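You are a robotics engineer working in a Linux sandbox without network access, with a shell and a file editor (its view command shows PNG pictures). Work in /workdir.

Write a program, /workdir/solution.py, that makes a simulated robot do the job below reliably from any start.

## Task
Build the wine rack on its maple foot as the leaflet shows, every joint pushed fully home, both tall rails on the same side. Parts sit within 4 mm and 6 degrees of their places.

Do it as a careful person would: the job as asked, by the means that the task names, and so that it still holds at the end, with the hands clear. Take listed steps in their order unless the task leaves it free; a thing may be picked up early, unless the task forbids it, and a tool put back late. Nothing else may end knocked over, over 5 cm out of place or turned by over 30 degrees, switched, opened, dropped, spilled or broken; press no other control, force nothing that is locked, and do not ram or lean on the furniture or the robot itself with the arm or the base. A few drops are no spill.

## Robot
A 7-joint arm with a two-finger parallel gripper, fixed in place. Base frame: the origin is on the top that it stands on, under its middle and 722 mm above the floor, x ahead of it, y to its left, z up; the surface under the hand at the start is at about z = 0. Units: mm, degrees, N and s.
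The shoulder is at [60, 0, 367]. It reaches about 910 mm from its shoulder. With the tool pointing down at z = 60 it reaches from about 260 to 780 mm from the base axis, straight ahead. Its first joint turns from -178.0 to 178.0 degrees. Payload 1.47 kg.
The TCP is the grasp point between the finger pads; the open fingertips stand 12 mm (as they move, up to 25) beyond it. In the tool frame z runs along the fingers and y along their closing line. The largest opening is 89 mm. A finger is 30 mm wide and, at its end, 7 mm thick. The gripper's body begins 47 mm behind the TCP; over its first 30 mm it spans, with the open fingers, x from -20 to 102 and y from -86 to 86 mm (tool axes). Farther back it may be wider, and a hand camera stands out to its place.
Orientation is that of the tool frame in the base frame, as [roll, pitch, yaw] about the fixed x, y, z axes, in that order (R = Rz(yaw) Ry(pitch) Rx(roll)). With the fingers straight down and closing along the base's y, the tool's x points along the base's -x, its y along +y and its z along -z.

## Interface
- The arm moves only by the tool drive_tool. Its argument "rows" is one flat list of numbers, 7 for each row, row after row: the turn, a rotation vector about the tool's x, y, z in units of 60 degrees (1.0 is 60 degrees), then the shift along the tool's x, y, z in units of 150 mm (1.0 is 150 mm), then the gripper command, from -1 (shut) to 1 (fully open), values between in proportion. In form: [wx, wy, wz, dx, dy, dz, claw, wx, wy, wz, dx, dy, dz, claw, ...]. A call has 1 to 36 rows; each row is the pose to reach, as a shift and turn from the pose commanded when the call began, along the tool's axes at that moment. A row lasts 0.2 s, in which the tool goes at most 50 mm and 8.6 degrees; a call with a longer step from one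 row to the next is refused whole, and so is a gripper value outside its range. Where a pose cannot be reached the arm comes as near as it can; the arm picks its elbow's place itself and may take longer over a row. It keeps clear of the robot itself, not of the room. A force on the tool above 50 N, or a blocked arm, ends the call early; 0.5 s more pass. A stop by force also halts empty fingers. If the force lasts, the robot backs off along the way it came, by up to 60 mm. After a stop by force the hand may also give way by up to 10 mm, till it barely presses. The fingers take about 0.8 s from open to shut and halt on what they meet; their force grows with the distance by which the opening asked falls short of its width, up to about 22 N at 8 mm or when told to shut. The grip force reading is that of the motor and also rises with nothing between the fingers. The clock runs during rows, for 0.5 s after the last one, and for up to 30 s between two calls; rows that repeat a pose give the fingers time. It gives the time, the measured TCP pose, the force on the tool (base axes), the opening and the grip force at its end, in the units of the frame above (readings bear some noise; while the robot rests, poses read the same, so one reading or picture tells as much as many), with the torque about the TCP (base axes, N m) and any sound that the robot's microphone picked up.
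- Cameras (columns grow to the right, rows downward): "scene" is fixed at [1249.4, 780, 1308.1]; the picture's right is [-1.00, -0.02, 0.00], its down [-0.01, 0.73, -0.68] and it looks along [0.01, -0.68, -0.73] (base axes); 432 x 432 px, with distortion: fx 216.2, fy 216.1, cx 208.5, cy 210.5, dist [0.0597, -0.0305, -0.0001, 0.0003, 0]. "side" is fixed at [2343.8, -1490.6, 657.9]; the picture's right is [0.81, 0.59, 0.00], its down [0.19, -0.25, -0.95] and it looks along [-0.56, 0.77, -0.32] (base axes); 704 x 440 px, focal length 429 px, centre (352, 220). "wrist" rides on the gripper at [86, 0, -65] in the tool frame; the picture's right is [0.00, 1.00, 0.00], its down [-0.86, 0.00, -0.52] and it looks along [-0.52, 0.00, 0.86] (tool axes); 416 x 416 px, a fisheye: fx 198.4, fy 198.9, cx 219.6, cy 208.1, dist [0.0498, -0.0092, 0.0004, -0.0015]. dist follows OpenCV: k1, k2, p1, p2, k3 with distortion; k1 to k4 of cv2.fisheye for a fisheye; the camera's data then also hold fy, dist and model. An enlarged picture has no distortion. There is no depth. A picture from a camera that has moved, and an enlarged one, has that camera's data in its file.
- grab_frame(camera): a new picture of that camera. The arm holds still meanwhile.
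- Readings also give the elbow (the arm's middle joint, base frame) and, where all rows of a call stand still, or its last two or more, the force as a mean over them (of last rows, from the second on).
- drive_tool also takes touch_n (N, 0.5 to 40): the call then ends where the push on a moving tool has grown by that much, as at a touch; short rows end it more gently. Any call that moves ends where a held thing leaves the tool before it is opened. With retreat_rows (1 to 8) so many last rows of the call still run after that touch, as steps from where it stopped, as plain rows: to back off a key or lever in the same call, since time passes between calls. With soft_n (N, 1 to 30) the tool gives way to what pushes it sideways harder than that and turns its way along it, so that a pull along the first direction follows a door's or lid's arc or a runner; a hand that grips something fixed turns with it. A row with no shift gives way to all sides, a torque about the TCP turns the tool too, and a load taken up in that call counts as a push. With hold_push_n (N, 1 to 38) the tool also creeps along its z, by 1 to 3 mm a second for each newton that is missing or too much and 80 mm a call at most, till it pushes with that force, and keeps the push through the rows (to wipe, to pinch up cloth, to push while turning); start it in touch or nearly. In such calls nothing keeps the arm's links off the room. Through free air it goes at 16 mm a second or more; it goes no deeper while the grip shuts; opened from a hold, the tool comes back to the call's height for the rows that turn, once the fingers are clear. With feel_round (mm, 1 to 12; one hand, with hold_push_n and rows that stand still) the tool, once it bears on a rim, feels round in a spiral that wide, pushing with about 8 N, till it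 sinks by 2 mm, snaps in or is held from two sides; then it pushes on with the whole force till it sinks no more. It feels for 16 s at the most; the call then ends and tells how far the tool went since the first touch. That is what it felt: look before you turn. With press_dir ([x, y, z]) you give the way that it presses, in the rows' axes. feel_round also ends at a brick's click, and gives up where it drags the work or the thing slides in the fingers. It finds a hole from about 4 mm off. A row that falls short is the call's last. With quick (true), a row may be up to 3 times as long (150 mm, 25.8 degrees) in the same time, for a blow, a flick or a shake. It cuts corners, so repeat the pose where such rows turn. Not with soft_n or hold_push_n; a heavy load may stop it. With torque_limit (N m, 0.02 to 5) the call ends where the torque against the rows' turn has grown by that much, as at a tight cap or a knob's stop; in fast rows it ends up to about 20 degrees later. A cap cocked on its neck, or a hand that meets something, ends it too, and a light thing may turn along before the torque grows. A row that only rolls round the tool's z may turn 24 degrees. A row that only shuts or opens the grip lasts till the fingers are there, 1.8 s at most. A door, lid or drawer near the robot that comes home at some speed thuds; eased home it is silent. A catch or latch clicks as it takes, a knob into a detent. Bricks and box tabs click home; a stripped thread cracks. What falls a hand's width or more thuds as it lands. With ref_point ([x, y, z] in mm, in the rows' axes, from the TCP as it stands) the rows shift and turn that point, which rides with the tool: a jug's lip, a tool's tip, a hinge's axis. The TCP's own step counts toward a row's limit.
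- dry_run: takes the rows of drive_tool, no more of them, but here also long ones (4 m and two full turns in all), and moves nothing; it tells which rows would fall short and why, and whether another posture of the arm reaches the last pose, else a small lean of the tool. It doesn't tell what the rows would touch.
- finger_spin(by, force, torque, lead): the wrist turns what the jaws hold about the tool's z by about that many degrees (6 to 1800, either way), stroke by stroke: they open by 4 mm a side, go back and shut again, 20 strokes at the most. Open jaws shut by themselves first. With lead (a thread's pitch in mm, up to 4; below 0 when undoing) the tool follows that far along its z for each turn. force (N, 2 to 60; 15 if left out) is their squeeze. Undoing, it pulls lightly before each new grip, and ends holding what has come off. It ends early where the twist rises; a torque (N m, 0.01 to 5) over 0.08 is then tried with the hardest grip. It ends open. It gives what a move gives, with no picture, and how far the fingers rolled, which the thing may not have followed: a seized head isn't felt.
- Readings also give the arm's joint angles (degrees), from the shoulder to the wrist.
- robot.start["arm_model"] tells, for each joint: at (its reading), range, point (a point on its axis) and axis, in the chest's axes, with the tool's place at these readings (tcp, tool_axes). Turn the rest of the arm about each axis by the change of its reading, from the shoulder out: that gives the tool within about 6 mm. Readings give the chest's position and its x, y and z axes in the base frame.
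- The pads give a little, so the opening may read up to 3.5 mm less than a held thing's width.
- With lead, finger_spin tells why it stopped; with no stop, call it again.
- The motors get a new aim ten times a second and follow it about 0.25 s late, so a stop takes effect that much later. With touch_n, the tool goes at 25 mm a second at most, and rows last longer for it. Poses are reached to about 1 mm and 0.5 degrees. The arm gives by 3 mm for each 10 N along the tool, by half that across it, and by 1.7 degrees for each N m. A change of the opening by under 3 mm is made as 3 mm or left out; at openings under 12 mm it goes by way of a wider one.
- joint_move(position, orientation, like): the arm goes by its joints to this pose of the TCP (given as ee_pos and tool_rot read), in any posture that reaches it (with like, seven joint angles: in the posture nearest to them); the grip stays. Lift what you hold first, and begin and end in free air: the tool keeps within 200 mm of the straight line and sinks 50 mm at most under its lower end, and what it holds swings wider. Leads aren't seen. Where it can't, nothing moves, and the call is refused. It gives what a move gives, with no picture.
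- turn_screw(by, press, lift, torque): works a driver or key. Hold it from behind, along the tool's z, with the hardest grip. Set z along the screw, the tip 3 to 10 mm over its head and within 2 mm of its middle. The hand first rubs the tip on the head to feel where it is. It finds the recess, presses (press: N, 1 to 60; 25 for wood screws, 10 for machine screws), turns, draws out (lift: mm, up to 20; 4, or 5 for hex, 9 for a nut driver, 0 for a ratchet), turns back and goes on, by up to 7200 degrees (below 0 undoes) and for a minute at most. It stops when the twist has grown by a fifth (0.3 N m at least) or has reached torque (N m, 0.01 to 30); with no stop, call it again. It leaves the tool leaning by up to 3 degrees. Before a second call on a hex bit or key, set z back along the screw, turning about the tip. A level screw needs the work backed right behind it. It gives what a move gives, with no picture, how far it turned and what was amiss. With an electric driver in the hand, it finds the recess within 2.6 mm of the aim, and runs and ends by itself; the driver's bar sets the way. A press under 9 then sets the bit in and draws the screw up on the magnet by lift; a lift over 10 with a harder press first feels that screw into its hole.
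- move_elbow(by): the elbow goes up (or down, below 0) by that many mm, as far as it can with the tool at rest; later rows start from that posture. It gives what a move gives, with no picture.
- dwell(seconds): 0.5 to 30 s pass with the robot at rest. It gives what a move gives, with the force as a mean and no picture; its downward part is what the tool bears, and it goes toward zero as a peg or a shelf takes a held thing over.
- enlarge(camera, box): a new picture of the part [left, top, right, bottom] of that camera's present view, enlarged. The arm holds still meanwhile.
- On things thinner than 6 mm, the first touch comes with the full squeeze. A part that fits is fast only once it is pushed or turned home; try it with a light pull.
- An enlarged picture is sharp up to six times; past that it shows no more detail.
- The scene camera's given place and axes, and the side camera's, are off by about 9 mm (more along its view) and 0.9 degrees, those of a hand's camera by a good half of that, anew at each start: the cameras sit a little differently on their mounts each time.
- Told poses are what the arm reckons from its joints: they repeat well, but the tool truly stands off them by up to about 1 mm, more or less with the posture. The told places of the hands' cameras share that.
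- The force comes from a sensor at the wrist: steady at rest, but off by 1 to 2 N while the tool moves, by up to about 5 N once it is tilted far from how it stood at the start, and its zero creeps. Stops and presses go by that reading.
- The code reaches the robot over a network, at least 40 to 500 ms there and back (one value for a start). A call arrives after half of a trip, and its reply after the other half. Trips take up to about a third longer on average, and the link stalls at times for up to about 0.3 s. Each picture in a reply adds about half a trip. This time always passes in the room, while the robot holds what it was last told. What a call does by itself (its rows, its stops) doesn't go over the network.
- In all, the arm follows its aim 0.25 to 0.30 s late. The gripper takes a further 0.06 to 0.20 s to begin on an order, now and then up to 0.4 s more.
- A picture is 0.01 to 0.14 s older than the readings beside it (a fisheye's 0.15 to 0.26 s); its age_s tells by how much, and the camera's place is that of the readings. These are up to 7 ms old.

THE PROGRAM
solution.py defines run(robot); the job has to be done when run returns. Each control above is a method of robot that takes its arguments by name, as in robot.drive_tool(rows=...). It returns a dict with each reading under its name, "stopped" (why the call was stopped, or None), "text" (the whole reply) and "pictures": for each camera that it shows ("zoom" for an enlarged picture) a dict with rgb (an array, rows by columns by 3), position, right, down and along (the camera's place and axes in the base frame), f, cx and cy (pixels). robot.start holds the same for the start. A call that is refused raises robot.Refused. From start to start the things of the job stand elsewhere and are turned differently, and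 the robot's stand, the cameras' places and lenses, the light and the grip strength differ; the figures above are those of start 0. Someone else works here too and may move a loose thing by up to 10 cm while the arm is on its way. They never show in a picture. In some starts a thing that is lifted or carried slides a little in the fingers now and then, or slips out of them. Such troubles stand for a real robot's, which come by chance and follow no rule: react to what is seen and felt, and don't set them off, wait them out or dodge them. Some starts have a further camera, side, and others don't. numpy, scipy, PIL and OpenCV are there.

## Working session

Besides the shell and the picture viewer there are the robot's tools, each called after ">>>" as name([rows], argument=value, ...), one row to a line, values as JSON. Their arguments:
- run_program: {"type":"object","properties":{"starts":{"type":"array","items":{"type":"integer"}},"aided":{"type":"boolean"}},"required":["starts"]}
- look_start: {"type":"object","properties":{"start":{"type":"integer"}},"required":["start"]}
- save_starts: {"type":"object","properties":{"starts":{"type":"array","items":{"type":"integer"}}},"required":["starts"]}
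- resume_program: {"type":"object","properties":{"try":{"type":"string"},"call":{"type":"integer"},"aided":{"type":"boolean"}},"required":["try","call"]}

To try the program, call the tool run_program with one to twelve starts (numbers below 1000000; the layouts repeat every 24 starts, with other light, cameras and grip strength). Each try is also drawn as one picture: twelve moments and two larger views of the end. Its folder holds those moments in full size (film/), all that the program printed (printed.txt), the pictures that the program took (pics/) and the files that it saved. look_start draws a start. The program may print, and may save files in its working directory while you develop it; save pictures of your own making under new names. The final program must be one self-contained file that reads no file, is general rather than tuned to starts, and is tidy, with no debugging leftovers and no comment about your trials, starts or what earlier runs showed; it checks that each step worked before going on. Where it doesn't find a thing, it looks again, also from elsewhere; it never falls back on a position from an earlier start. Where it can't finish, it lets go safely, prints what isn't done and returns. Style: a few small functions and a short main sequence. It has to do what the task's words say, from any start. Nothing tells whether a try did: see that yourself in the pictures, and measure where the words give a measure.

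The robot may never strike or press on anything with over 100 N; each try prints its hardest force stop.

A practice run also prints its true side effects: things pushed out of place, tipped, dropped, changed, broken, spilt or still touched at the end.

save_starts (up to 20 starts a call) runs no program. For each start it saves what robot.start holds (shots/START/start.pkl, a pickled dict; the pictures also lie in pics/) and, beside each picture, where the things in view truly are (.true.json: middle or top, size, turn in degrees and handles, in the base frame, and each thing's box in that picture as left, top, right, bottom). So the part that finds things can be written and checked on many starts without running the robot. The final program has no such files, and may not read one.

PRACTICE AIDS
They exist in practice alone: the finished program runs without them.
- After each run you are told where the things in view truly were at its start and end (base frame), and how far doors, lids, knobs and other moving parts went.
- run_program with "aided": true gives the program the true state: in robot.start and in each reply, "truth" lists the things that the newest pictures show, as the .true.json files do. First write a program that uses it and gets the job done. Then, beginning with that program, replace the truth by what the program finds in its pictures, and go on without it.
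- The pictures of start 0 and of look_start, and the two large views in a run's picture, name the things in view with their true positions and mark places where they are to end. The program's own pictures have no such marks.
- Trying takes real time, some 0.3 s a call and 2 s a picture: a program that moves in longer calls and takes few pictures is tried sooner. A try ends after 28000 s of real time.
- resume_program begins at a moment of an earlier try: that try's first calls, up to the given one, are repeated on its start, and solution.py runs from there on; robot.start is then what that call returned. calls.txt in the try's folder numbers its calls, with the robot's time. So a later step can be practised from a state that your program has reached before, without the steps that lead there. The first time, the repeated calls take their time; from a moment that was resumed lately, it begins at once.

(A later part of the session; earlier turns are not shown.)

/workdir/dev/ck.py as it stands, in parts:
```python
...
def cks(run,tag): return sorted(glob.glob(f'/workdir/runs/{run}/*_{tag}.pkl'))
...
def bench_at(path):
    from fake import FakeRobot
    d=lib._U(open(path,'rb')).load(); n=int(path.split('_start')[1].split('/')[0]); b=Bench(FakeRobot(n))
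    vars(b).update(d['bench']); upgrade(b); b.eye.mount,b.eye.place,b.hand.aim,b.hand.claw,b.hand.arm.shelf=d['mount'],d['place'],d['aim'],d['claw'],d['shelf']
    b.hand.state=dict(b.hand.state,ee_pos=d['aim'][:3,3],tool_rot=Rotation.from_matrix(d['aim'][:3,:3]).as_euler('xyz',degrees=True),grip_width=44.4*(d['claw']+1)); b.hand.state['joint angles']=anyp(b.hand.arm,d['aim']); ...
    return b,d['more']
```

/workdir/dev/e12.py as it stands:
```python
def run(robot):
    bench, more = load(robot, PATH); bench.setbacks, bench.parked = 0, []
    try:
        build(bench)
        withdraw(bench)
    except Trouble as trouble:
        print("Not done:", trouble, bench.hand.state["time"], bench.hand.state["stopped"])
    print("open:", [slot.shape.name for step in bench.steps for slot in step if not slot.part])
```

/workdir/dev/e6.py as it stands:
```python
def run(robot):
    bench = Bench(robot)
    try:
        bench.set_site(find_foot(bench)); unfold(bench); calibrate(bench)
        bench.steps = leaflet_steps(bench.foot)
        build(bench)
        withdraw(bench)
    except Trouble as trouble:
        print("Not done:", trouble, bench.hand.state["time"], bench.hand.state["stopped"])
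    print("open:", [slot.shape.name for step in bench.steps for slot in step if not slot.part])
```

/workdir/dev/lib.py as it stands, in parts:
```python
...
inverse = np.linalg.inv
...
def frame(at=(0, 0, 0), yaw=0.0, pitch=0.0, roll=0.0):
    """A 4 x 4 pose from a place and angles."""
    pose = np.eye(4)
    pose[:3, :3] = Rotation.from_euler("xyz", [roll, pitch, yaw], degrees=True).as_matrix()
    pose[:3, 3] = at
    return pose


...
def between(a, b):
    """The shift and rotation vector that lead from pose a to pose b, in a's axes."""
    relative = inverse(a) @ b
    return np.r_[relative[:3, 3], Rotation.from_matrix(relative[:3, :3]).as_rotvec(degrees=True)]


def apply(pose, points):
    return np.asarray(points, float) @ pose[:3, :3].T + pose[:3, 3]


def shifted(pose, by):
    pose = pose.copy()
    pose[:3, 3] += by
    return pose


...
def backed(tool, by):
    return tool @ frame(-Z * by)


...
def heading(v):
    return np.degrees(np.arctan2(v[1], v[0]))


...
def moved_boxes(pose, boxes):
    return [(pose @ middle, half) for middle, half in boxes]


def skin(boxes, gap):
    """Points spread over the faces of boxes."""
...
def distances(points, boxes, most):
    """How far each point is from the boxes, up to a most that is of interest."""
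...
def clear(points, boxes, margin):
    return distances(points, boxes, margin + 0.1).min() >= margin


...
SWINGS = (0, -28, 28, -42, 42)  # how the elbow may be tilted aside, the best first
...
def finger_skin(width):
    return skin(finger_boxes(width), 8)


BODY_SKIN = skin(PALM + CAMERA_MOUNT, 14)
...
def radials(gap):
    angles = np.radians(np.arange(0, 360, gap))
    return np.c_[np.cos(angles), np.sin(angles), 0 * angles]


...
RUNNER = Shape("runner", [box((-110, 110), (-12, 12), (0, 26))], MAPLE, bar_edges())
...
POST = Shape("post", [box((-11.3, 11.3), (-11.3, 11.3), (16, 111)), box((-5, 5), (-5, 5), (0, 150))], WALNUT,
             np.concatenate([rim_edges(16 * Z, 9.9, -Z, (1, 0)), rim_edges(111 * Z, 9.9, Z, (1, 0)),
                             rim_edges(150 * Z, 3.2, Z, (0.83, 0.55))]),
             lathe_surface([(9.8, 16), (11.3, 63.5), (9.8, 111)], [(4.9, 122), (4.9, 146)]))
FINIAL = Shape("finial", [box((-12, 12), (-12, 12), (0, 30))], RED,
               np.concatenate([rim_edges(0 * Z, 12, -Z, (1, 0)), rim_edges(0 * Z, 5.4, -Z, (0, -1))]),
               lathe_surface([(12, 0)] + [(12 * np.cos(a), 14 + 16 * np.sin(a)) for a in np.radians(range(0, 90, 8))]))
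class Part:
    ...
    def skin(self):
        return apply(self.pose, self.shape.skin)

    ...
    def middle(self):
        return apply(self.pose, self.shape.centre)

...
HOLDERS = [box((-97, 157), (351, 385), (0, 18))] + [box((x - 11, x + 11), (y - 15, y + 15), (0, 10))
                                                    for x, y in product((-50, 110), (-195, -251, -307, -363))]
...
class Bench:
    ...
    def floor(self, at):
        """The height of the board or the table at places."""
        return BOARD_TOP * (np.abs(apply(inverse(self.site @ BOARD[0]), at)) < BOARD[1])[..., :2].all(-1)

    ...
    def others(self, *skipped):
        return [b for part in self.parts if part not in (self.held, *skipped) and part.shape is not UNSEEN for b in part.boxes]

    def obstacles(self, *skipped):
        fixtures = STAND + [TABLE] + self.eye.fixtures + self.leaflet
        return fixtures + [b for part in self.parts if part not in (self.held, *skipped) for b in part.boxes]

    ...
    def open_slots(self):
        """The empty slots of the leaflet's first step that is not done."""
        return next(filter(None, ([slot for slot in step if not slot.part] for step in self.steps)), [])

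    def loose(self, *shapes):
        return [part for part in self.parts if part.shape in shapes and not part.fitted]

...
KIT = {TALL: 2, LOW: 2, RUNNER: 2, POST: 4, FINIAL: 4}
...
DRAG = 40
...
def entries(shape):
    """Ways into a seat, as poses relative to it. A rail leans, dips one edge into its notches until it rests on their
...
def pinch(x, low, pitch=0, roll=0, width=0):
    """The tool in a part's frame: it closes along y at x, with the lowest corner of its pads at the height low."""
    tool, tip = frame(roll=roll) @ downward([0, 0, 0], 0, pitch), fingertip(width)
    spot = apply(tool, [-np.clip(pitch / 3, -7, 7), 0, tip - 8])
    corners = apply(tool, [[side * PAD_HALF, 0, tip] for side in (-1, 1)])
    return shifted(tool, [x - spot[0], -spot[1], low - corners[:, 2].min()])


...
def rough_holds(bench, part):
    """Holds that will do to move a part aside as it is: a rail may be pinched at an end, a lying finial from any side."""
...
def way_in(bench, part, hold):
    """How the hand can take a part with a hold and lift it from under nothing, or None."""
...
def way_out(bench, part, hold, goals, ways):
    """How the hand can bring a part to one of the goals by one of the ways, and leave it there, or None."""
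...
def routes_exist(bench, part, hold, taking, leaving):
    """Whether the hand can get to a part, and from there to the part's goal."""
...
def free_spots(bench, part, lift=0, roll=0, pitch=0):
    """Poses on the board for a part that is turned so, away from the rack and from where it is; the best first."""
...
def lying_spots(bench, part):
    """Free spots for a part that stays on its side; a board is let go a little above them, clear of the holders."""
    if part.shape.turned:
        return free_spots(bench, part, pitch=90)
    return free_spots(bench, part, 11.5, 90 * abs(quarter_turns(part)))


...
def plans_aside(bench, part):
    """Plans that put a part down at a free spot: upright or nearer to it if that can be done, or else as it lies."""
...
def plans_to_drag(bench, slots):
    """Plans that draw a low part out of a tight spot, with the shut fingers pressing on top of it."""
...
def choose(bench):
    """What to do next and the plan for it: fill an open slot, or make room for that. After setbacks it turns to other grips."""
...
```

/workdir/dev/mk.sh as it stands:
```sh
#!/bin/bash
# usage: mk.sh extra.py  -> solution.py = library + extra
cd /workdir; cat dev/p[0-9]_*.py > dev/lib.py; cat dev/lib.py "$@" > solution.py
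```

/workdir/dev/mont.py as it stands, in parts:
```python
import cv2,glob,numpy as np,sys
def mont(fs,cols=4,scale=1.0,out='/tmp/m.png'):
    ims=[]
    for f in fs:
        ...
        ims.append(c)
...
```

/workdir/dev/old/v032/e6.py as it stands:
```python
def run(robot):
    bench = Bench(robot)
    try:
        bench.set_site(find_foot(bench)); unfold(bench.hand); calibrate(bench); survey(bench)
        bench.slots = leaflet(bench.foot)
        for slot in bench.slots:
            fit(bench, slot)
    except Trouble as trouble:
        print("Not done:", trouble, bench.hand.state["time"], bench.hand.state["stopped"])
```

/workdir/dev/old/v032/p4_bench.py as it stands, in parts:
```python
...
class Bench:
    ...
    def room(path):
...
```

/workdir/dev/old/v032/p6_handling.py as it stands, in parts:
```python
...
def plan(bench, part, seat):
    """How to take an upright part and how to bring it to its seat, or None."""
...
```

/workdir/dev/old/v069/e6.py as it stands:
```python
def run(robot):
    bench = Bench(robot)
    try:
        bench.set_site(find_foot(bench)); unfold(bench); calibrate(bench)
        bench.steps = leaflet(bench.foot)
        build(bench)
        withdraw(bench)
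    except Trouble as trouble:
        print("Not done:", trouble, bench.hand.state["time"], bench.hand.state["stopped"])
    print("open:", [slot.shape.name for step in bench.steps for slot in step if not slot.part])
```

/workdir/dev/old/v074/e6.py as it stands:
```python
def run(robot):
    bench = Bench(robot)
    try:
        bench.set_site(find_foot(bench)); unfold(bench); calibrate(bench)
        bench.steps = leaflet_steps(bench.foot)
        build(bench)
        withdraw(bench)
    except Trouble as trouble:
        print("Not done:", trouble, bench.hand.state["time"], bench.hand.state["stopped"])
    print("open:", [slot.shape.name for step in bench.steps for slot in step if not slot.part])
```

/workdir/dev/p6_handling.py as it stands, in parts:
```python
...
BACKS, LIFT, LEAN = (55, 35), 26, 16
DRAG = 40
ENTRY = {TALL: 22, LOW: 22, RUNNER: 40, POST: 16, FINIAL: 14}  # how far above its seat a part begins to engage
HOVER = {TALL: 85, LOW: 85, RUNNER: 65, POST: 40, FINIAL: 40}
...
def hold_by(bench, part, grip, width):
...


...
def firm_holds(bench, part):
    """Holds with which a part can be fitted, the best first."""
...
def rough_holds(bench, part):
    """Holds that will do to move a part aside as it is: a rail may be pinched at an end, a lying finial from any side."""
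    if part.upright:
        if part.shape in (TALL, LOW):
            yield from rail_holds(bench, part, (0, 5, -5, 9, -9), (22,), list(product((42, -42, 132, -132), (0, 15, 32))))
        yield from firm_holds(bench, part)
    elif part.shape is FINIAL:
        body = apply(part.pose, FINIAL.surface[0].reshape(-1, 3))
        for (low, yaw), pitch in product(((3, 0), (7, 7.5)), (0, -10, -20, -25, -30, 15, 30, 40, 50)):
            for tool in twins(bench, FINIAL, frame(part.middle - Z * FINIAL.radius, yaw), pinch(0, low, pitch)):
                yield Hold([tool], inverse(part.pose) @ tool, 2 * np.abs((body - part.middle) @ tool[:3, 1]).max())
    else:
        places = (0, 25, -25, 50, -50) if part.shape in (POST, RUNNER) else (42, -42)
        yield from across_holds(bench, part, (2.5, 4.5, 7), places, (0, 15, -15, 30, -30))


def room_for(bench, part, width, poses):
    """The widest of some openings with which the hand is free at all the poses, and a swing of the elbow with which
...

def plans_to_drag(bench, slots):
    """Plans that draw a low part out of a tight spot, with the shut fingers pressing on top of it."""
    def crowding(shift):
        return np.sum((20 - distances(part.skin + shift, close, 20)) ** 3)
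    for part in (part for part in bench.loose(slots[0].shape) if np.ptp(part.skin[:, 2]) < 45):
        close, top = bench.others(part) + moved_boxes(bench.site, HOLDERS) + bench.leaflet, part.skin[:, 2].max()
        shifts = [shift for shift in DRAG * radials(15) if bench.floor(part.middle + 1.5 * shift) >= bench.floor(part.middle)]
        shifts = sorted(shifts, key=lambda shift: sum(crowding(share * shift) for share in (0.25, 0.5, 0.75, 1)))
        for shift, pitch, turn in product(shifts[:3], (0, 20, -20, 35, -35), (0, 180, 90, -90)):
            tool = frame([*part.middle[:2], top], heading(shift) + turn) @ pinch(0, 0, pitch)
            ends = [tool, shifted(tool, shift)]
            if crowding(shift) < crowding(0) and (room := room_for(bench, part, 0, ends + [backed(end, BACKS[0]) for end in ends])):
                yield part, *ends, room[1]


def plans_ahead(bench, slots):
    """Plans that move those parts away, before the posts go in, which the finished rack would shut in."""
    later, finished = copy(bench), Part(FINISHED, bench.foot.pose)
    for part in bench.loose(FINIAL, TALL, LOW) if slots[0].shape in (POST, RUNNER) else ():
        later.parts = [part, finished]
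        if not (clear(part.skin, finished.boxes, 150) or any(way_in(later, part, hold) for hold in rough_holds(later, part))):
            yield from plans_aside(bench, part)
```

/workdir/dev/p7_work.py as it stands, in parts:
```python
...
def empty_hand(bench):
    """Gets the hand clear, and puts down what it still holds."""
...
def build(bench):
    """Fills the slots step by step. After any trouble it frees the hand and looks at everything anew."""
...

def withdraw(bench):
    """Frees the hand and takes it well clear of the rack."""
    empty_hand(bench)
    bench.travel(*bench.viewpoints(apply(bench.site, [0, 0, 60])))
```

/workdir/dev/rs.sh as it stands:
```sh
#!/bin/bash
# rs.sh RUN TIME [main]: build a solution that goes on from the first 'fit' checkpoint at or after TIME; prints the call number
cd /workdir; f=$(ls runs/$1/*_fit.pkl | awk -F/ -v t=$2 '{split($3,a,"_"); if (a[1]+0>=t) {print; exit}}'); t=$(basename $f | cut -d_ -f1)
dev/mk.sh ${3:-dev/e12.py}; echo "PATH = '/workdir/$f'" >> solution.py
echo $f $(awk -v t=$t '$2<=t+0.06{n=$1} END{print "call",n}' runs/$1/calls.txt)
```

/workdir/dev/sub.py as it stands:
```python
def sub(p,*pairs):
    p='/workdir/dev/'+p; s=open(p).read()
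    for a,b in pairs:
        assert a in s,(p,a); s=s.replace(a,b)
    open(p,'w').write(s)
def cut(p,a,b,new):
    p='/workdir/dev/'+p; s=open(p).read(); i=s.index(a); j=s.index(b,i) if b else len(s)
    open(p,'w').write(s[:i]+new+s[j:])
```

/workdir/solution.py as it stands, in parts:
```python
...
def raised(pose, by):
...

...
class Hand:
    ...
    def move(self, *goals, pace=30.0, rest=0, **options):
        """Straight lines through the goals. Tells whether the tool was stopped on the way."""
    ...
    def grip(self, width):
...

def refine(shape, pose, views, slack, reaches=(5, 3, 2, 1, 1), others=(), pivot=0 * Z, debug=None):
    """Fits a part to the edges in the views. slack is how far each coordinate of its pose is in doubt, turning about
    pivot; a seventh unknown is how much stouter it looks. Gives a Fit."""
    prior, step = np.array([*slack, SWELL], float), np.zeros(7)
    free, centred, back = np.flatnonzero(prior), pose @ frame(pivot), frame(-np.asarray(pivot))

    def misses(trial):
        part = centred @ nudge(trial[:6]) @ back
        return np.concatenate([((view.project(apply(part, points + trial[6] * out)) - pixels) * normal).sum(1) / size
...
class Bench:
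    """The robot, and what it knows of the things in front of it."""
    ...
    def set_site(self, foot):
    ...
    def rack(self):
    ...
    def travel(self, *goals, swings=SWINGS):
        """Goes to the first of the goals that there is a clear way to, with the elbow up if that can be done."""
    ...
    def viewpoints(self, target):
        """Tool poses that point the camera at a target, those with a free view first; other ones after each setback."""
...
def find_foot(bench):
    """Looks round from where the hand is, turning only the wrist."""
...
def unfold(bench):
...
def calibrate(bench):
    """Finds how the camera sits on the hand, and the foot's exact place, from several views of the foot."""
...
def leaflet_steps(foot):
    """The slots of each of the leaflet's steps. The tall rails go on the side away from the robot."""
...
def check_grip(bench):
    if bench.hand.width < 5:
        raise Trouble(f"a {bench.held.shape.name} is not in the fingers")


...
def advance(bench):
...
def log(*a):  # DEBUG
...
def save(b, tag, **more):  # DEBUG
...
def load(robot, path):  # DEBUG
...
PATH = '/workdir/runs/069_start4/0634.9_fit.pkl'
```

View /tmp/a.png

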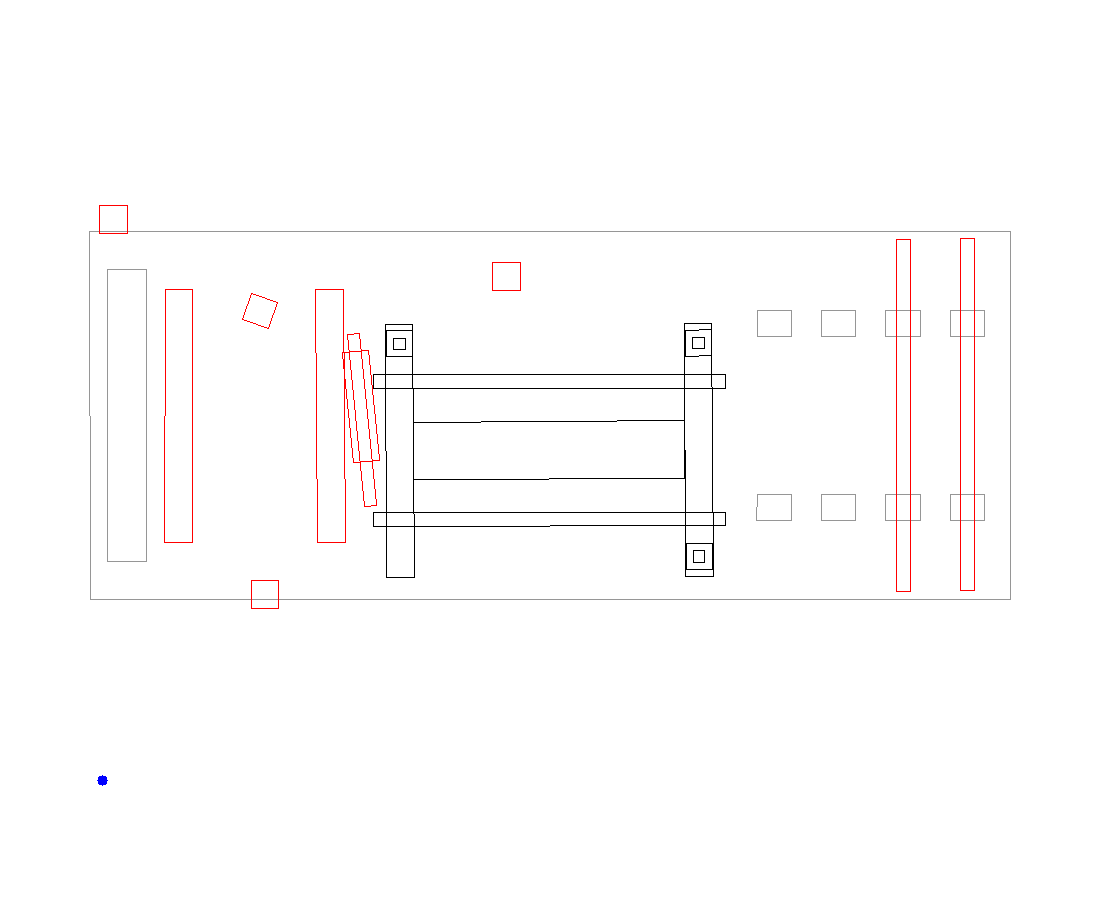

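```bash
cd /workdir/dev; export OMP_NUM_THREADS=1 OPENBLAS_NUM_THREADS=1; cat > t47.py <<'EOF'
from ck import *
p=[f for f in cks(sys.argv[1],'fit') if float(f.split('/')[-1].split('_')[0])>=float(sys.argv[2])][0]
b,_=bench_at(p); slots=b.open_slots()
part=b.loose(POST)[0]
close, top = b.others(part) + moved_boxes(b.site, HOLDERS) + b.leaflet, part.skin[:, 2].max()
def crowding(shift): return np.sum((20 - distances(part.skin + shift, close, 20)) ** 3)
print(crowding(0)); print([(round(heading(s)),round(crowding(s))) for s in DRAG*radials(15)])
t=time.time(); print(len(list(plans_to_drag(b,slots))), time.time()-t)
for s in (40*X,-40*X):
  for pitch,turn in product((0,20,-20,35,-35),(0,180,90,-90)):
    tool = frame([*part.middle[:2], top], heading(s) + turn) @ pinch(0, 0, pitch)
    ob=b.obstacles(part)
    print(pitch,turn,[round(distances(apply(t,pts),ob,20).min(),1) for t in (tool,shifted(tool,s)) for pts in (finger_skin(4),BODY_SKIN)], end=' | ')
  print()
EOF
python -W ignore t47.py 077_start4 800
```

```text
572216.5457665252
[(0, 580558), (15, 1307825), (30, 2193031), (45, 2493060), (60, 2154568), (75, 1841480), (90, 1706260), (105, 1830934), (120, 2138830), (135, 2487769), (150, 2212443), (165, 1338518), (180, 588754), (-165, 935366), (-150, 1817810), (-135, 2402839), (-120, 2559958), (-105, 2453982), (-90, 2390196), (-75, 2427267), (-60, 2422498), (-45, 2194915), (-30, 1676497), (-15, 906437)]
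0 0.047875404357910156
0 0 [np.float64(6.5), np.float64(6.2), np.float64(0.0), np.float64(0.0)] | 0 180 [np.float64(6.5), np.float64(6.1), np.float64(0.0), np.float64(0.0)] | 0 90 [np.float64(0.0), np.float64(2.4), np.float64(0.0), np.float64(0.0)] | 0 -90 [np.float64(0.0), np.float64(2.4), np.float64(0.0), np.float64(0.0)] | 20 0 [np.float64(4.1), np.float64(12.5), np.float64(0.0), np.float64(3.3)] | 20 180 [np.float64(6.6), np.float64(0.0), np.float64(0.0), np.float64(0.0)] | 20 90 [np.float64(0.0), np.float64(2.4), np.float64(0.0), np.float64(0.0)] | 20 -90 [np.float64(5.6), np.float64(6.8), np.float64(0.0), np.float64(6.3)] | -20 0 [np.float64(6.6), np.float64(0.0), np.float64(0.0), np.float64(0.0)] | -20 180 [np.float64(4.1), np.float64(20.0), np.float64(0.0), np.float64(3.3)] | -20 90 [np.float64(5.6), np.float64(6.8), np.float64(0.0), np.float64(0.0)] | -20 -90 [np.float64(0.0), np.float64(2.4), np.float64(0.0), np.float64(0.0)] | 35 0 [np.float64(4.5), np.float64(14.8), np.float64(0.0), np.float64(12.5)] | 35 180 [np.float64(0.0), np.float64(0.0), np.float64(0.0), np.float64(0.0)] | 35 90 [np.float64(0.0), np.float64(2.4), np.float64(0.0), np.float64(0.0)] | 35 -90 [np.float64(11.3), np.float64(20.0), np.float64(0.0), np.float64(5.7)] | -35 0 [np.float64(0.0), np.float64(0.0), np.float64(0.0), np.float64(0.0)] | -35 180 [np.float64(4.5), np.float64(11.7), np.float64(0.0), np.float64(0.0)] | -35 90 [np.float64(11.3), np.float64(20.0), np.float64(0.0), np.float64(20.0)] | -35 -90 [np.float64(0.0), np.float64(2.4), np.float64(0.0), np.float64(0.0)] | 
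0 0 [np.float64(6.5), np.float64(6.1), np.float64(6.3), np.float64(20.0)] | 0 180 [np.float64(6.5), np.float64(6.2), np.float64(6.3), np.float64(6.2)] | 0 90 [np.float64(0.0), np.float64(2.4), np.float64(1.3), np.float64(20.0)] | 0 -90 [np.float64(0.0), np.float64(2.4), np.float64(1.3), np.float64(20.0)] | 20 0 [np.float64(6.6), np.float64(0.0), np.float64(6.4), np.float64(7.5)] | 20 180 [np.float64(4.1), np.float64(12.5), np.float64(6.3), np.float64(20.0)] | 20 90 [np.float64(5.6), np.float64(6.8), np.float64(9.8), np.float64(20.0)] | 20 -90 [np.float64(0.0), np.float64(2.4), np.float64(8.9), np.float64(20.0)] | -20 0 [np.float64(4.1), np.float64(20.0), np.float64(6.3), np.float64(20.0)] | -20 180 [np.float64(6.6), np.float64(0.0), np.float64(6.4), np.float64(6.2)] | -20 90 [np.float64(0.0), np.float64(2.4), np.float64(8.9), np.float64(20.0)] | -20 -90 [np.float64(5.6), np.float64(6.8), np.float64(9.8), np.float64(20.0)] | 35 0 [np.float64(0.0), np.float64(0.0), np.float64(6.4), np.float64(0.0)] | 35 180 [np.float64(4.5), np.float64(14.8), np.float64(6.4), np.float64(20.0)] | 35 90 [np.float64(11.3), np.float64(20.0), np.float64(11.1), np.float64(20.0)] | 35 -90 [np.float64(0.0), np.float64(2.4), np.float64(11.0), np.float64(19.8)] | -35 0 [np.float64(4.5), np.float64(11.7), np.float64(6.4), np.float64(20.0)] | -35 180 [np.float64(0.0), np.float64(0.0), np.float64(6.4), np.float64(1.5)] | -35 90 [np.float64(0.0), np.float64(2.4), np.float64(11.0), np.float64(19.8)] | -35 -90 [np.float64(11.3), np.float64(20.0), np.float64(11.1), np.float64(20.0)] | 
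```

```bash
cd /workdir/dev; python - <<'EOF'
from sub import *
sub('p6_handling.py', ('''        yield from firm_holds(bench, part)
    elif part.shape is FINIAL:
        body''','''        yield from firm_holds(bench, part)
        for x, pitch in product((55, -55, 90, -90), (0, -15, 15, -30, 30)) if part.shape is RUNNER else ():
            yield hold_by(bench, part, pinch(x, 4, pitch), 24)
    elif part.shape is FINIAL:
        body'''),
('a rail may be pinched at an end','a board may be pinched at an end'))
EOF
./rs.sh 069_start4 634
```

```text
runs/069_start4/0634.9_fit.pkl call 345
```

>>> resume_program(try="069_start4", call=345)

```text
start 4: the program ran to its end; ended at 1624 s after 434 calls; force stops 0; side effects: none; picture: runs/078_start4/film.png
truly, at the start (base frame, mm): tall notched rail middle [375.0, -585.0, 45.0], turned 180.0 degrees; low scalloped rail middle [375.0, -641.0, 35.0], turned 180.0 degrees; notched maple runner middle [375.0, -200.0, 25.0], turned 90.0 degrees; tall notched rail middle [375.0, -697.0, 45.0], turned 180.0 degrees; low scalloped rail middle [375.0, -753.0, 35.0], turned 180.0 degrees; notched maple runner middle [375.0, -143.0, 25.0], turned 90.0 degrees; turned walnut post middle [480.0, -22.0, 89.0], turned 90.0 degrees; red finial middle [496.0, -352.0, 27.0], turned -47.0 degrees; turned walnut post middle [410.0, -22.0, 89.0], turned 90.0 degrees; red finial middle [547.0, -11.0, 15.0], turned 22.0 degrees; turned walnut post middle [340.0, -22.0, 89.0], turned 90.0 degrees; red finial middle [518.0, -171.0, 27.0], turned -25.0 degrees; turned walnut post middle [270.0, -22.0, 89.0], turned 90.0 degrees; red finial middle [220.0, -142.0, 27.0], turned 41.0 degrees
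truly, at the end (base frame, mm): tall notched rail middle [405.0, -389.0, 45.0], turned 90.0 degrees; low scalloped rail middle [284.0, -389.0, 35.0], turned 90.0 degrees; notched maple runner middle [375.0, -199.0, 25.0], turned 90.0 degrees; tall notched rail middle [375.0, -697.0, 45.0], turned 180.0 degrees; low scalloped rail middle [375.0, -753.0, 35.0], turned 180.0 degrees; notched maple runner middle [376.0, -68.0, 25.0], turned 90.0 degrees; turned walnut post middle [438.0, -519.0, 97.0], turned 30.0 degrees; red finial middle [496.0, -352.0, 27.0], turned -47.0 degrees; turned walnut post middle [372.0, -227.0, 23.0], turned -90.0 degrees; red finial middle [547.0, -11.0, 15.0], turned 22.0 degrees; turned walnut post middle [437.0, -258.0, 97.0], turned 137.0 degrees; red finial middle [467.0, -138.0, 27.0], turned -31.0 degrees; turned walnut post middle [252.0, -519.0, 97.0], turned 15.0 degrees; red finial middle [220.0, -142.0, 27.0], turned 41.0 degrees; maple rack foot middle [344.0, -389.0, 25.0], turned 90.0 degrees; wine rack parts board middle [375.0, -390.0, 15.0], turned 90.0 degrees
Trying again: no post is to be had
Trying again: no post is to be had
Trying again: no post is to be had
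Trying again: no post is to be had
Trying again: no post is to be had
Trying again: no post is to be had
Trying again: no post is to be had
Trying again: no post is to be had
Trying again: no post is to be had
Trying again: no post is to be had
Trying again: no post is to be had
Trying again: no post is to be had
open: ['post']
```

```bash
cd /workdir/dev; export OMP_NUM_THREADS=1 OPENBLAS_NUM_THREADS=1; cat > t47.py <<'EOF'
from ck import *
p=[f for f in cks(sys.argv[1],'fit') if float(f.split('/')[-1].split('_')[0])>=float(sys.argv[2])][0]
b,_=bench_at(p); slots=b.open_slots()
part=min(b.loose(RUNNER),key=lambda q:apply(inverse(b.site),q.middle)[1])
print([ (apply(inverse(b.site),a).round()) for a in b.parked], apply(inverse(b.site),part.middle))
sp=free_spots(b,part); print(len(sp),[between(b.site,s).round() for s in sp[:3]])
for h in rough_holds(b,part):
    w=way_in(b,part,h)
    if w: print(between(frame(roll=180),h.grip).round(), w[1:4], bool(way_out(b,part,h,sp,[[]])))
EOF
python -W ignore t47.py 078_start4 630 | head -20;  python -W ignore t47.py 078_start4 800 | head
```

```text
[] [ 29.27 191.04  12.52]
18 [array([ 30., 323.,   0.,   0.,   0.,  -0.]), array([  30.,  323.,    0.,   -0.,   -0., -180.]), array([  0., 323.,   0.,   0.,   0.,  -0.])]
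[array([ 30., 323.,  12.]), array([120., 253.,  14.])] [ 29.37 191.    12.53]
0 []
```

```bash
cd /workdir/runs; for r in $(ls -d 0*_start* | cut -c1-3 | sort -u | awk '$1>=40'); do n=$(ls -d ${r}_start* | wc -l); if [ $n -ge 4 ] && ! grep -q CHAOS ${r}_start*/solution.py; then echo "$r n=$n: $(for d in ${r}_start*; do grep -h "not in the fingers\|not sit in\|turned in" $d/printed.txt | sed "s/Trying again: a //; s/ is not in the fingers//; s/^/${d##*start}:/" | tr '\n' ' '; done)"; fi; done
```

```text
040 n=8: 
041 n=6: 
044 n=6: 0:finial 10:finial 13:runner 
059 n=6: 1:post 12:low rail 13:tall rail 
060 n=6: 
061 n=6: 
065 n=6: 17:tall rail 18:finial 21:finial 
070 n=10: 2402:finial has turned in the fingers 
075 n=10: 
```

```bash
cd /workdir/dev; export OMP_NUM_THREADS=1 OPENBLAS_NUM_THREADS=1; python - <<'EOF'
from sub import *
s=open('p6_handling.py').read(); i=s.index('def plans_to_drag'); j=s.index('def plans_ahead')
s=s[:i]+'''def plans_to_drag(bench, slots):
    """Plans that draw a wanted part out of a tight spot, or a part away from it, with the shut fingers pressing on top."""
    def crowding(shift):
        return np.sum((20 - distances(part.skin + shift, close, 20)) ** 3)
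    wanted = [b for part in bench.loose(slots[0].shape) for b in part.boxes]
    for part in (part for part in bench.loose(*KIT) if np.ptp(part.skin[:, 2]) < 45 and not clear(part.skin, wanted, 15)):
        close, top = bench.others(part) + moved_boxes(bench.site, HOLDERS) + bench.leaflet, part.skin[:, 2].max()
        shifts = [far * way for far, way in product((20, 40), radials(15)) if bench.floor(part.middle + 60 * way) >= bench.floor(part.middle)]
        shifts = sorted(shifts, key=lambda shift: sum(crowding(share * shift) for share in (0.25, 0.5, 0.75, 1)))
        for shift, pitch, turn in product(shifts[:4], (0, 20, -20, 35, -35), (0, 180, 90, -90)):
            tool = frame([*part.middle[:2], top], heading(shift) + turn) @ pinch(0, 0, pitch)
            ends = [tool, shifted(tool, shift)]
            if crowding(shift) < 0.6 * crowding(0) and (room := room_for(bench, part, 0, ends + [backed(end, BACKS[0]) for end in ends])):
                yield part, *ends, room[1]


'''+s[j:]
s=s.replace('DRAG = 40\n','')
open('p6_handling.py','w').write(s)
EOF
./mk.sh dev/e6.py; cat > t47.py <<'EOF'
from ck import *
p=[f for f in cks(sys.argv[1],'fit') if float(f.split('/')[-1].split('_')[0])>=float(sys.argv[2])][0]
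b,_=bench_at(p)
for k in range(4):
    t=time.time(); action,plan=choose(b); part=plan[0]
    print(action.__name__,part.shape.name,apply(inverse(b.site),part.middle).round(),round(time.time()-t,1))
    if action is drag: print(between(b.site,plan[1]).round(),(plan[2]-plan[1])[:3,3]); part.pose=shifted(part.pose,(plan[2]-plan[1])[:3,3])
    elif action is park: part.pose=plan[3].tool@inverse(plan[1].grip); b.parked.append(part.middle)
    else: break
EOF
python -W ignore t47.py 078_start4 800
```

```text
drag runner [ 29. 191.  13.] 13.7
[  29.  191.   50.   69. -166.   -0.] [-28.28  28.28   0.  ]
drag post [ 26. 163.  11.] 13.6
[ 26. 163.  49.  23. 178.   0.] [ 5.18 19.32  0.  ]
park post [ 31. 182.  11.] 9.1Traceback (most recent call last):
  File "/workdir/dev/t47.py", line 5, in <module>
    t=time.time(); action,plan=choose(b); part=plan[0]
                               ~~~~~~^^^
  File "/workdir/dev/lib.py", line 1632, in choose
    raise Trouble(f"no {shape.name} is to be had")
lib.Trouble: no post is to be had
```

```bash
cd /workdir/dev; export OMP_NUM_THREADS=1 OPENBLAS_NUM_THREADS=1; cat > t48.py <<'EOF'
from ck import *
p=[f for f in cks(sys.argv[1],'fit') if float(f.split('/')[-1].split('_')[0])>=float(sys.argv[2])][0]
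b,_=bench_at(p)
post=b.loose(POST)[0]; run=min(b.loose(RUNNER),key=lambda q:apply(inverse(b.site),q.middle)[1])
run.pose=shifted(run.pose,[-28,28,0]); post.pose=shifted(post.pose,[5,19,0])
slots=b.open_slots()
def report():
  print('post at',between(b.site,post.pose).round(), apply(inverse(b.site),post.middle).round())
  for b.swings in (SWINGS[:1],SWINGS):
    n=o=r=hl=0
    for h in firm_holds(b,post):
        w=way_in(b,post,h)
        if w:
            n+=1; l=way_out(b,post,h,[s.seat for s in slots],entries(POST)); o+=bool(l); r+=bool(l and routes_exist(b,post,h,w,l)); hl+=bool(way_out(b,post,h,free_spots(b,post),[[]]))
    print(n,o,r,'holder',hl)
report()
plan=next(plans_aside(b,post)); post.pose=plan[3].tool@inverse(plan[1].grip); report()
print([apply(inverse(b.site),s@np.r_[0,0,75,1] if 0 else apply(s,[0,0,75])).round() for s in lying_spots(b,post)][:10])
EOF
python -W ignore t48.py 078_start4 800
```

```text
post at [106. 189.  14.   4. -92.   4.] [ 31. 182.  11.]
0 0 0 holder 0
0 0 0 holder 0
post at [ -37. -284.   11. -113.  -26. -113.] [  30. -251.   11.]
0 0 0 holder 0
0 0 0 holder 0
[]
```

```bash
cd /workdir/dev; cat > e16.py <<'EOF'
def run(robot):
    bench, more = load(robot, PATH); bench.setbacks, bench.parked = 0, []
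    try:
        for _ in range(STEPS):
            advance(bench)
    except Trouble as trouble:
        print("Not done:", trouble, bench.hand.state["time"], bench.hand.state["stopped"])
    for l in open("log.txt"):
        if l.split()[0] not in ("swarm", "fit", "gentle", "leaflet", "rack") and not (l.startswith("seen") and ("rail" in l or "finial" in l)): print(" ".join(l.split())[:140])
EOF
./rs.sh 078_start4 800 dev/e16.py; echo "STEPS = 4" >> ../solution.py
```

```text
runs/078_start4/0840.9_fit.pkl call 447
```

>>> resume_program(try="078_start4", call=447)

```text
start 4: the program ran to its end; ended at 1120 s after 127 calls; force stops 0; side effects: none; picture: runs/079_start4/film.png
truly, at the start (base frame, mm): tall notched rail middle [375.0, -585.0, 45.0], turned 180.0 degrees; low scalloped rail middle [375.0, -641.0, 35.0], turned 180.0 degrees; notched maple runner middle [375.0, -200.0, 25.0], turned 90.0 degrees; tall notched rail middle [375.0, -697.0, 45.0], turned 180.0 degrees; low scalloped rail middle [375.0, -753.0, 35.0], turned 180.0 degrees; notched maple runner middle [375.0, -143.0, 25.0], turned 90.0 degrees; turned walnut post middle [480.0, -22.0, 89.0], turned 90.0 degrees; red finial middle [496.0, -352.0, 27.0], turned -47.0 degrees; turned walnut post middle [410.0, -22.0, 89.0], turned 90.0 degrees; red finial middle [547.0, -11.0, 15.0], turned 22.0 degrees; turned walnut post middle [340.0, -22.0, 89.0], turned 90.0 degrees; red finial middle [518.0, -171.0, 27.0], turned -25.0 degrees; turned walnut post middle [270.0, -22.0, 89.0], turned 90.0 degrees; red finial middle [220.0, -142.0, 27.0], turned 41.0 degrees
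truly, at the end (base frame, mm): tall notched rail middle [405.0, -389.0, 45.0], turned 90.0 degrees; low scalloped rail middle [284.0, -389.0, 35.0], turned 90.0 degrees; notched maple runner middle [404.0, -174.0, 25.0], turned 90.0 degrees; tall notched rail middle [375.0, -697.0, 45.0], turned 180.0 degrees; low scalloped rail middle [375.0, -753.0, 35.0], turned 180.0 degrees; notched maple runner middle [376.0, -68.0, 25.0], turned 90.0 degrees; turned walnut post middle [438.0, -519.0, 97.0], turned 30.0 degrees; red finial middle [496.0, -352.0, 27.0], turned -47.0 degrees; turned walnut post middle [251.0, -259.0, 97.0], turned 63.0 degrees; red finial middle [547.0, -11.0, 15.0], turned 22.0 degrees; turned walnut post middle [437.0, -258.0, 97.0], turned 137.0 degrees; red finial middle [407.0, -138.0, 27.0], turned -35.0 degrees; turned walnut post middle [252.0, -519.0, 97.0], turned 15.0 degrees; red finial middle [220.0, -142.0, 27.0], turned 41.0 degrees; maple rack foot middle [344.0, -389.0, 25.0], turned 90.0 degrees; wine rack parts board middle [375.0, -390.0, 15.0], turned 90.0 degrees
----- finial [121. 252. 14.] True [ 0. 0. -27.5 -0. 0. -0. ] 40 55 0 40 55 0 840.9
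inspect finial [-0.7 0.26 -0.33 -0.09 0.04 0. ] 0.93
gripped 23.2 27.3 [ 0.1 -0.1 -0.3]
lifted 23.2 [ 0.1 -0.1 -0.4] 26.08 26.0 869.3
set down [ 0.5 -0.47 1.4 -0.2 -0.1 -0.23] [-1. 0. 0.]
inspect finial [-0.08 0.05 0.18 -0.02 -0. 0. ] 0.93
----- drag runner [ 29.37 191. 50.04 166.19 69.15 0. ] [ 57.56 219.38 50.04] 0 881.1
dragged [-1.24 1.5 -0.76 -0.2 -0. 0.1 ] [-4. -2.5 7.4] None
seen runner [ 30.28 322.49 -1.34 0.07 -0.02 -0.18] [376.97 -67.76 10.66] 0.95
seen runner [ 58.76 216.03 -0.84 0. -0.04 0.34] [ 405.1 -174.32 11.16] 0.92
seen post [101.38 168.52 15.93 3.11 -93.17 2.7 ] [ 447.57 -221.96 27.93] 0.88
----- drag post [ 26.65 163.74 50.85 89.75 156.03 0. ] [ 16.6 181.02 50.85] 0 958.1
dragged [-2.18 1.94 3.75 -0.4 -0.5 -0.2 ] [ 1.3 -0.8 5.1] None
seen runner [ 30.03 322.61 -1.64 0.13 0.02 -0.25] [376.71 -67.64 10.36] 0.95
seen runner [ 58.63 215.92 -0.87 0. -0.02 0.31] [ 404.97 -174.42 11.13] 0.94
seen post [ 94.11 176.51 15.5 2.39 -93.23 2.3 ] [ 440.32 -213.95 27.5 ] 0.86
===== post [ 19. 173. 11.] False [ 19.65 -0. -97.03 90. 0. -155.88] 27 55 0 39 55 0 1052.8
inspect post [-1.99 0.33 0.32 0.03 1.41 -0. ] 0.95
gripped 21.6 27.9 [0. 0. 0.2]
lifted 21.6 [0.2 0.1 0. ] 26.28 26.0 1095.2
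in hand [ 0.55 0.36 0.51 -0.01 0.01 0. ] 0.84 [ 0.16 0.24 1.36 -0.04 0.3 0. ] 0.85 21.6
support foot [-0.08 0.38 0.91 -0.06 -0.04 0.25] 0.98
down 0.33 [ 0.35 -0.46 -0.06 -0.01 0.21 0.01] [-2.2 -4.3 -0.8] 21.6 stopped in row 1:
pushed -0.47 [-2.5 -4.3 -2.8]
verify [ 0.43 0.04 0.15 -0.17 -0.11 0. ] 0.92 [0.92 0.67 0.53 0.41 0.31]
```

```bash
cd /workdir/dev; python - <<'EOF'
from sub import *
s=open('p7_work.py').read(); i=s.index('def withdraw')
s=s[:i]+'''def withdraw(bench):
    """Frees the hand and takes it well clear of the rack."""
    empty_hand(bench)
    bench.travel(*bench.viewpoints(apply(bench.site, 60 * Z)))


def let_go(bench):
    """Lowers what the hand holds until it rests on something, opens the fingers and draws them back."""
    hand = bench.hand
    if bench.held:
        hand.move(raised(hand.aim, -hand.aim[2, 3]), touch_n=4)
        hand.grip(hand.width + 12)
        hand.move(backed(hand.aim, BACKS[0]), touch_n=8)


def report(bench):
    fitted = [part.shape for part in bench.rack]
    left = [f"{count - fitted.count(shape)} x {shape.name}" for shape, count in KIT.items() if fitted.count(shape) < count]
    print("Not fitted: " + ", ".join(left) if left else "The rack is built.")


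'''
open('p7_work.py','w').write(s)
open('e6.py','w').write('''def run(robot):
    bench = Bench(robot)
    try:
        bench.set_site(find_foot(bench))
        unfold(bench)
        calibrate(bench)
        bench.steps = leaflet_steps(bench.foot)
        build(bench)
        withdraw(bench)
    except (Trouble, robot.Refused) as trouble:
        print("Giving up:", trouble)
        let_go(bench)
    report(bench)
''')
EOF
cat > final.py <<'EOF'
"""Writes the clean solution.py: the library without its debugging lines."""
import glob,re
s=''.join(open(f).read() for f in sorted(glob.glob('/workdir/dev/p[0-8]_*.py')))+open('/workdir/dev/e6.py').read()
s=''.join(l for l in s.splitlines(True) if '# DEBUG' not in l).replace(', debug=None','')
assert 'log(' not in s and 'save(' not in s and 'debug' not in s.lower()
compile(s,'solution.py','exec'); open('/workdir/solution.py','w').write(s); print(len(s.splitlines()),'lines')
EOF
python final.py; cd ../runs; python - <<'EOF'
import glob,re,numpy as np
S={}
def add(k,v,f): S.setdefault(k,[]).append((v,f[:14]))
for f in sorted(glob.glob('06[5]_start*/log.txt')+glob.glob('07[05]_start*/log.txt')):
    first=True;kind=''
    for l in open(f):
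        w=l.split()
        if w[0] in('=====','-----'): first=False; kind=w[1]
        if w[0]=='sighting': add('sighting',float(w[-1]),f)
        if w[0]=='foot' and float(w[-1])>.5: add('foot',float(w[-1]),f)
        if w[0]=='mount': add('mount worst',-float(w[-1]),f)
        if w[0]=='seen' and first: add('seen '+w[1],float(w[-1]),f)
        if w[0]=='inspect': add('inspect '+w[1],float(w[-1]),f)
        if w[0]=='support': add('support '+w[1]+' for '+kind,float(w[-1]),f)
        if w[0]=='in': add('in hand '+kind,max(map(float,re.findall(r'\] (\S+)',l))),f)
        if w[0]=='rack': add('rack',float(w[-1]),f)
for k,r in sorted(S.items()):
    r.sort(); print(k,len(r),[f'{v}@{n[9:].strip("/lo")}' for v,n in r[:4]],r[len(r)//2][0])
EOF
```

```text
1673 lines
foot 26 ['0.71@2400', '0.74@2411', '0.89@18', '0.9@13'] 0.93
in hand finial 108 ['0.85@2401', '0.87@17', '0.87@2409', '0.89@2401'] 0.97
in hand low 61 ['0.85@2401', '0.87@13', '0.87@17', '0.87@2421'] 0.92
in hand post 108 ['0.77@2411', '0.8@2401', '0.8@2409', '0.81@2412'] 0.9
in hand runner 51 ['0.88@2402', '0.89@2421', '0.89@2422', '0.89@2401'] 0.94
in hand tall 52 ['0.76@2401', '0.8@2421', '0.8@2401', '0.83@2411'] 0.86
inspect finial 281 ['0.14@2412', '0.17@17', '0.36@2405', '0.86@2421'] 0.94
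inspect low 51 ['0.76@2407', '0.78@2412', '0.81@2404', '0.82@2410'] 0.89
inspect post 104 ['0.84@2411', '0.85@2412', '0.86@2401', '0.88@2401'] 0.92
inspect runner 51 ['0.92@16', '0.92@2422', '0.92@2411', '0.92@2422'] 0.94
inspect tall 58 ['0.82@2412', '0.84@2401', '0.85@2417', '0.86@13'] 0.89
mount worst 26 ['-0.64@2401', '-0.54@2400', '-0.51@20', '-0.51@2407'] -0.34
rack 69 ['0.75@2410', '0.76@2410', '0.77@2410', '0.79@2410'] 0.92
seen finial 104 ['0.67@13', '0.73@2413', '0.75@2416', '0.76@16'] 0.98
seen low 52 ['0.76@2423', '0.77@2411', '0.77@2412', '0.78@2421'] 0.83
seen post 104 ['0.76@17', '0.76@2411', '0.77@2403', '0.77@2411'] 0.86
seen runner 52 ['0.75@2401', '0.86@2401', '0.86@2403', '0.87@2412'] 0.94
seen tall 52 ['0.8@2412', '0.81@2401', '0.82@2411', '0.83@2402'] 0.89
sighting 104 ['0.92@2411', '0.93@2411', '0.93@2412', '0.93@2412'] 0.99
support foot for low 26 ['0.99@13', '0.99@16', '0.99@17', '0.99@18'] 0.99
support foot for post 108 ['0.85@2412', '0.86@2401', '0.87@2411', '0.89@2409'] 0.98
support foot for runner 51 ['0.87@2401', '0.9@2408', '0.9@2412', '0.91@2409'] 0.97
support foot for tall 27 ['0.95@2401', '0.95@2401', '0.95@2411', '0.95@2412'] 0.98
support runner for finial 108 ['0.41@2410', '0.43@2410', '0.44@2410', '0.45@2410'] 0.94
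support runner for low 70 ['0.0@2423', '0.0@2412', '0.14@2410', '0.45@2401'] 0.94
support runner for tall 50 ['0.88@2401', '0.9@2409', '0.9@2411', '0.91@2402'] 0.95
```

```bash
cd /workdir/dev; ./mk.sh dev/e6.py; mkdir -p old/v080; cp p*.py e6.py old/v080/; cat > sm.sh <<'EOF'
#!/bin/bash
# summary of a run's logs
for d in /workdir/runs/$1_start*; do echo "== ${d##*/}"; grep "^strayed False\|^strayed None\|REFUSED\|TROUBLE\|^-----\|^back away" $d/log.txt | sed 's/  */ /g; s/\[ /[/g; s/; the commanded.*one//' | cut -c1-${2:-100}; awk '$1=="====="{k=$2} ($1=="down"&&$2>4)||($1=="pushed"&&$2>2.5){print k,$1,$2}' $d/log.txt | tr '\n' ';'; done
EOF
```

```text
(no output)
```

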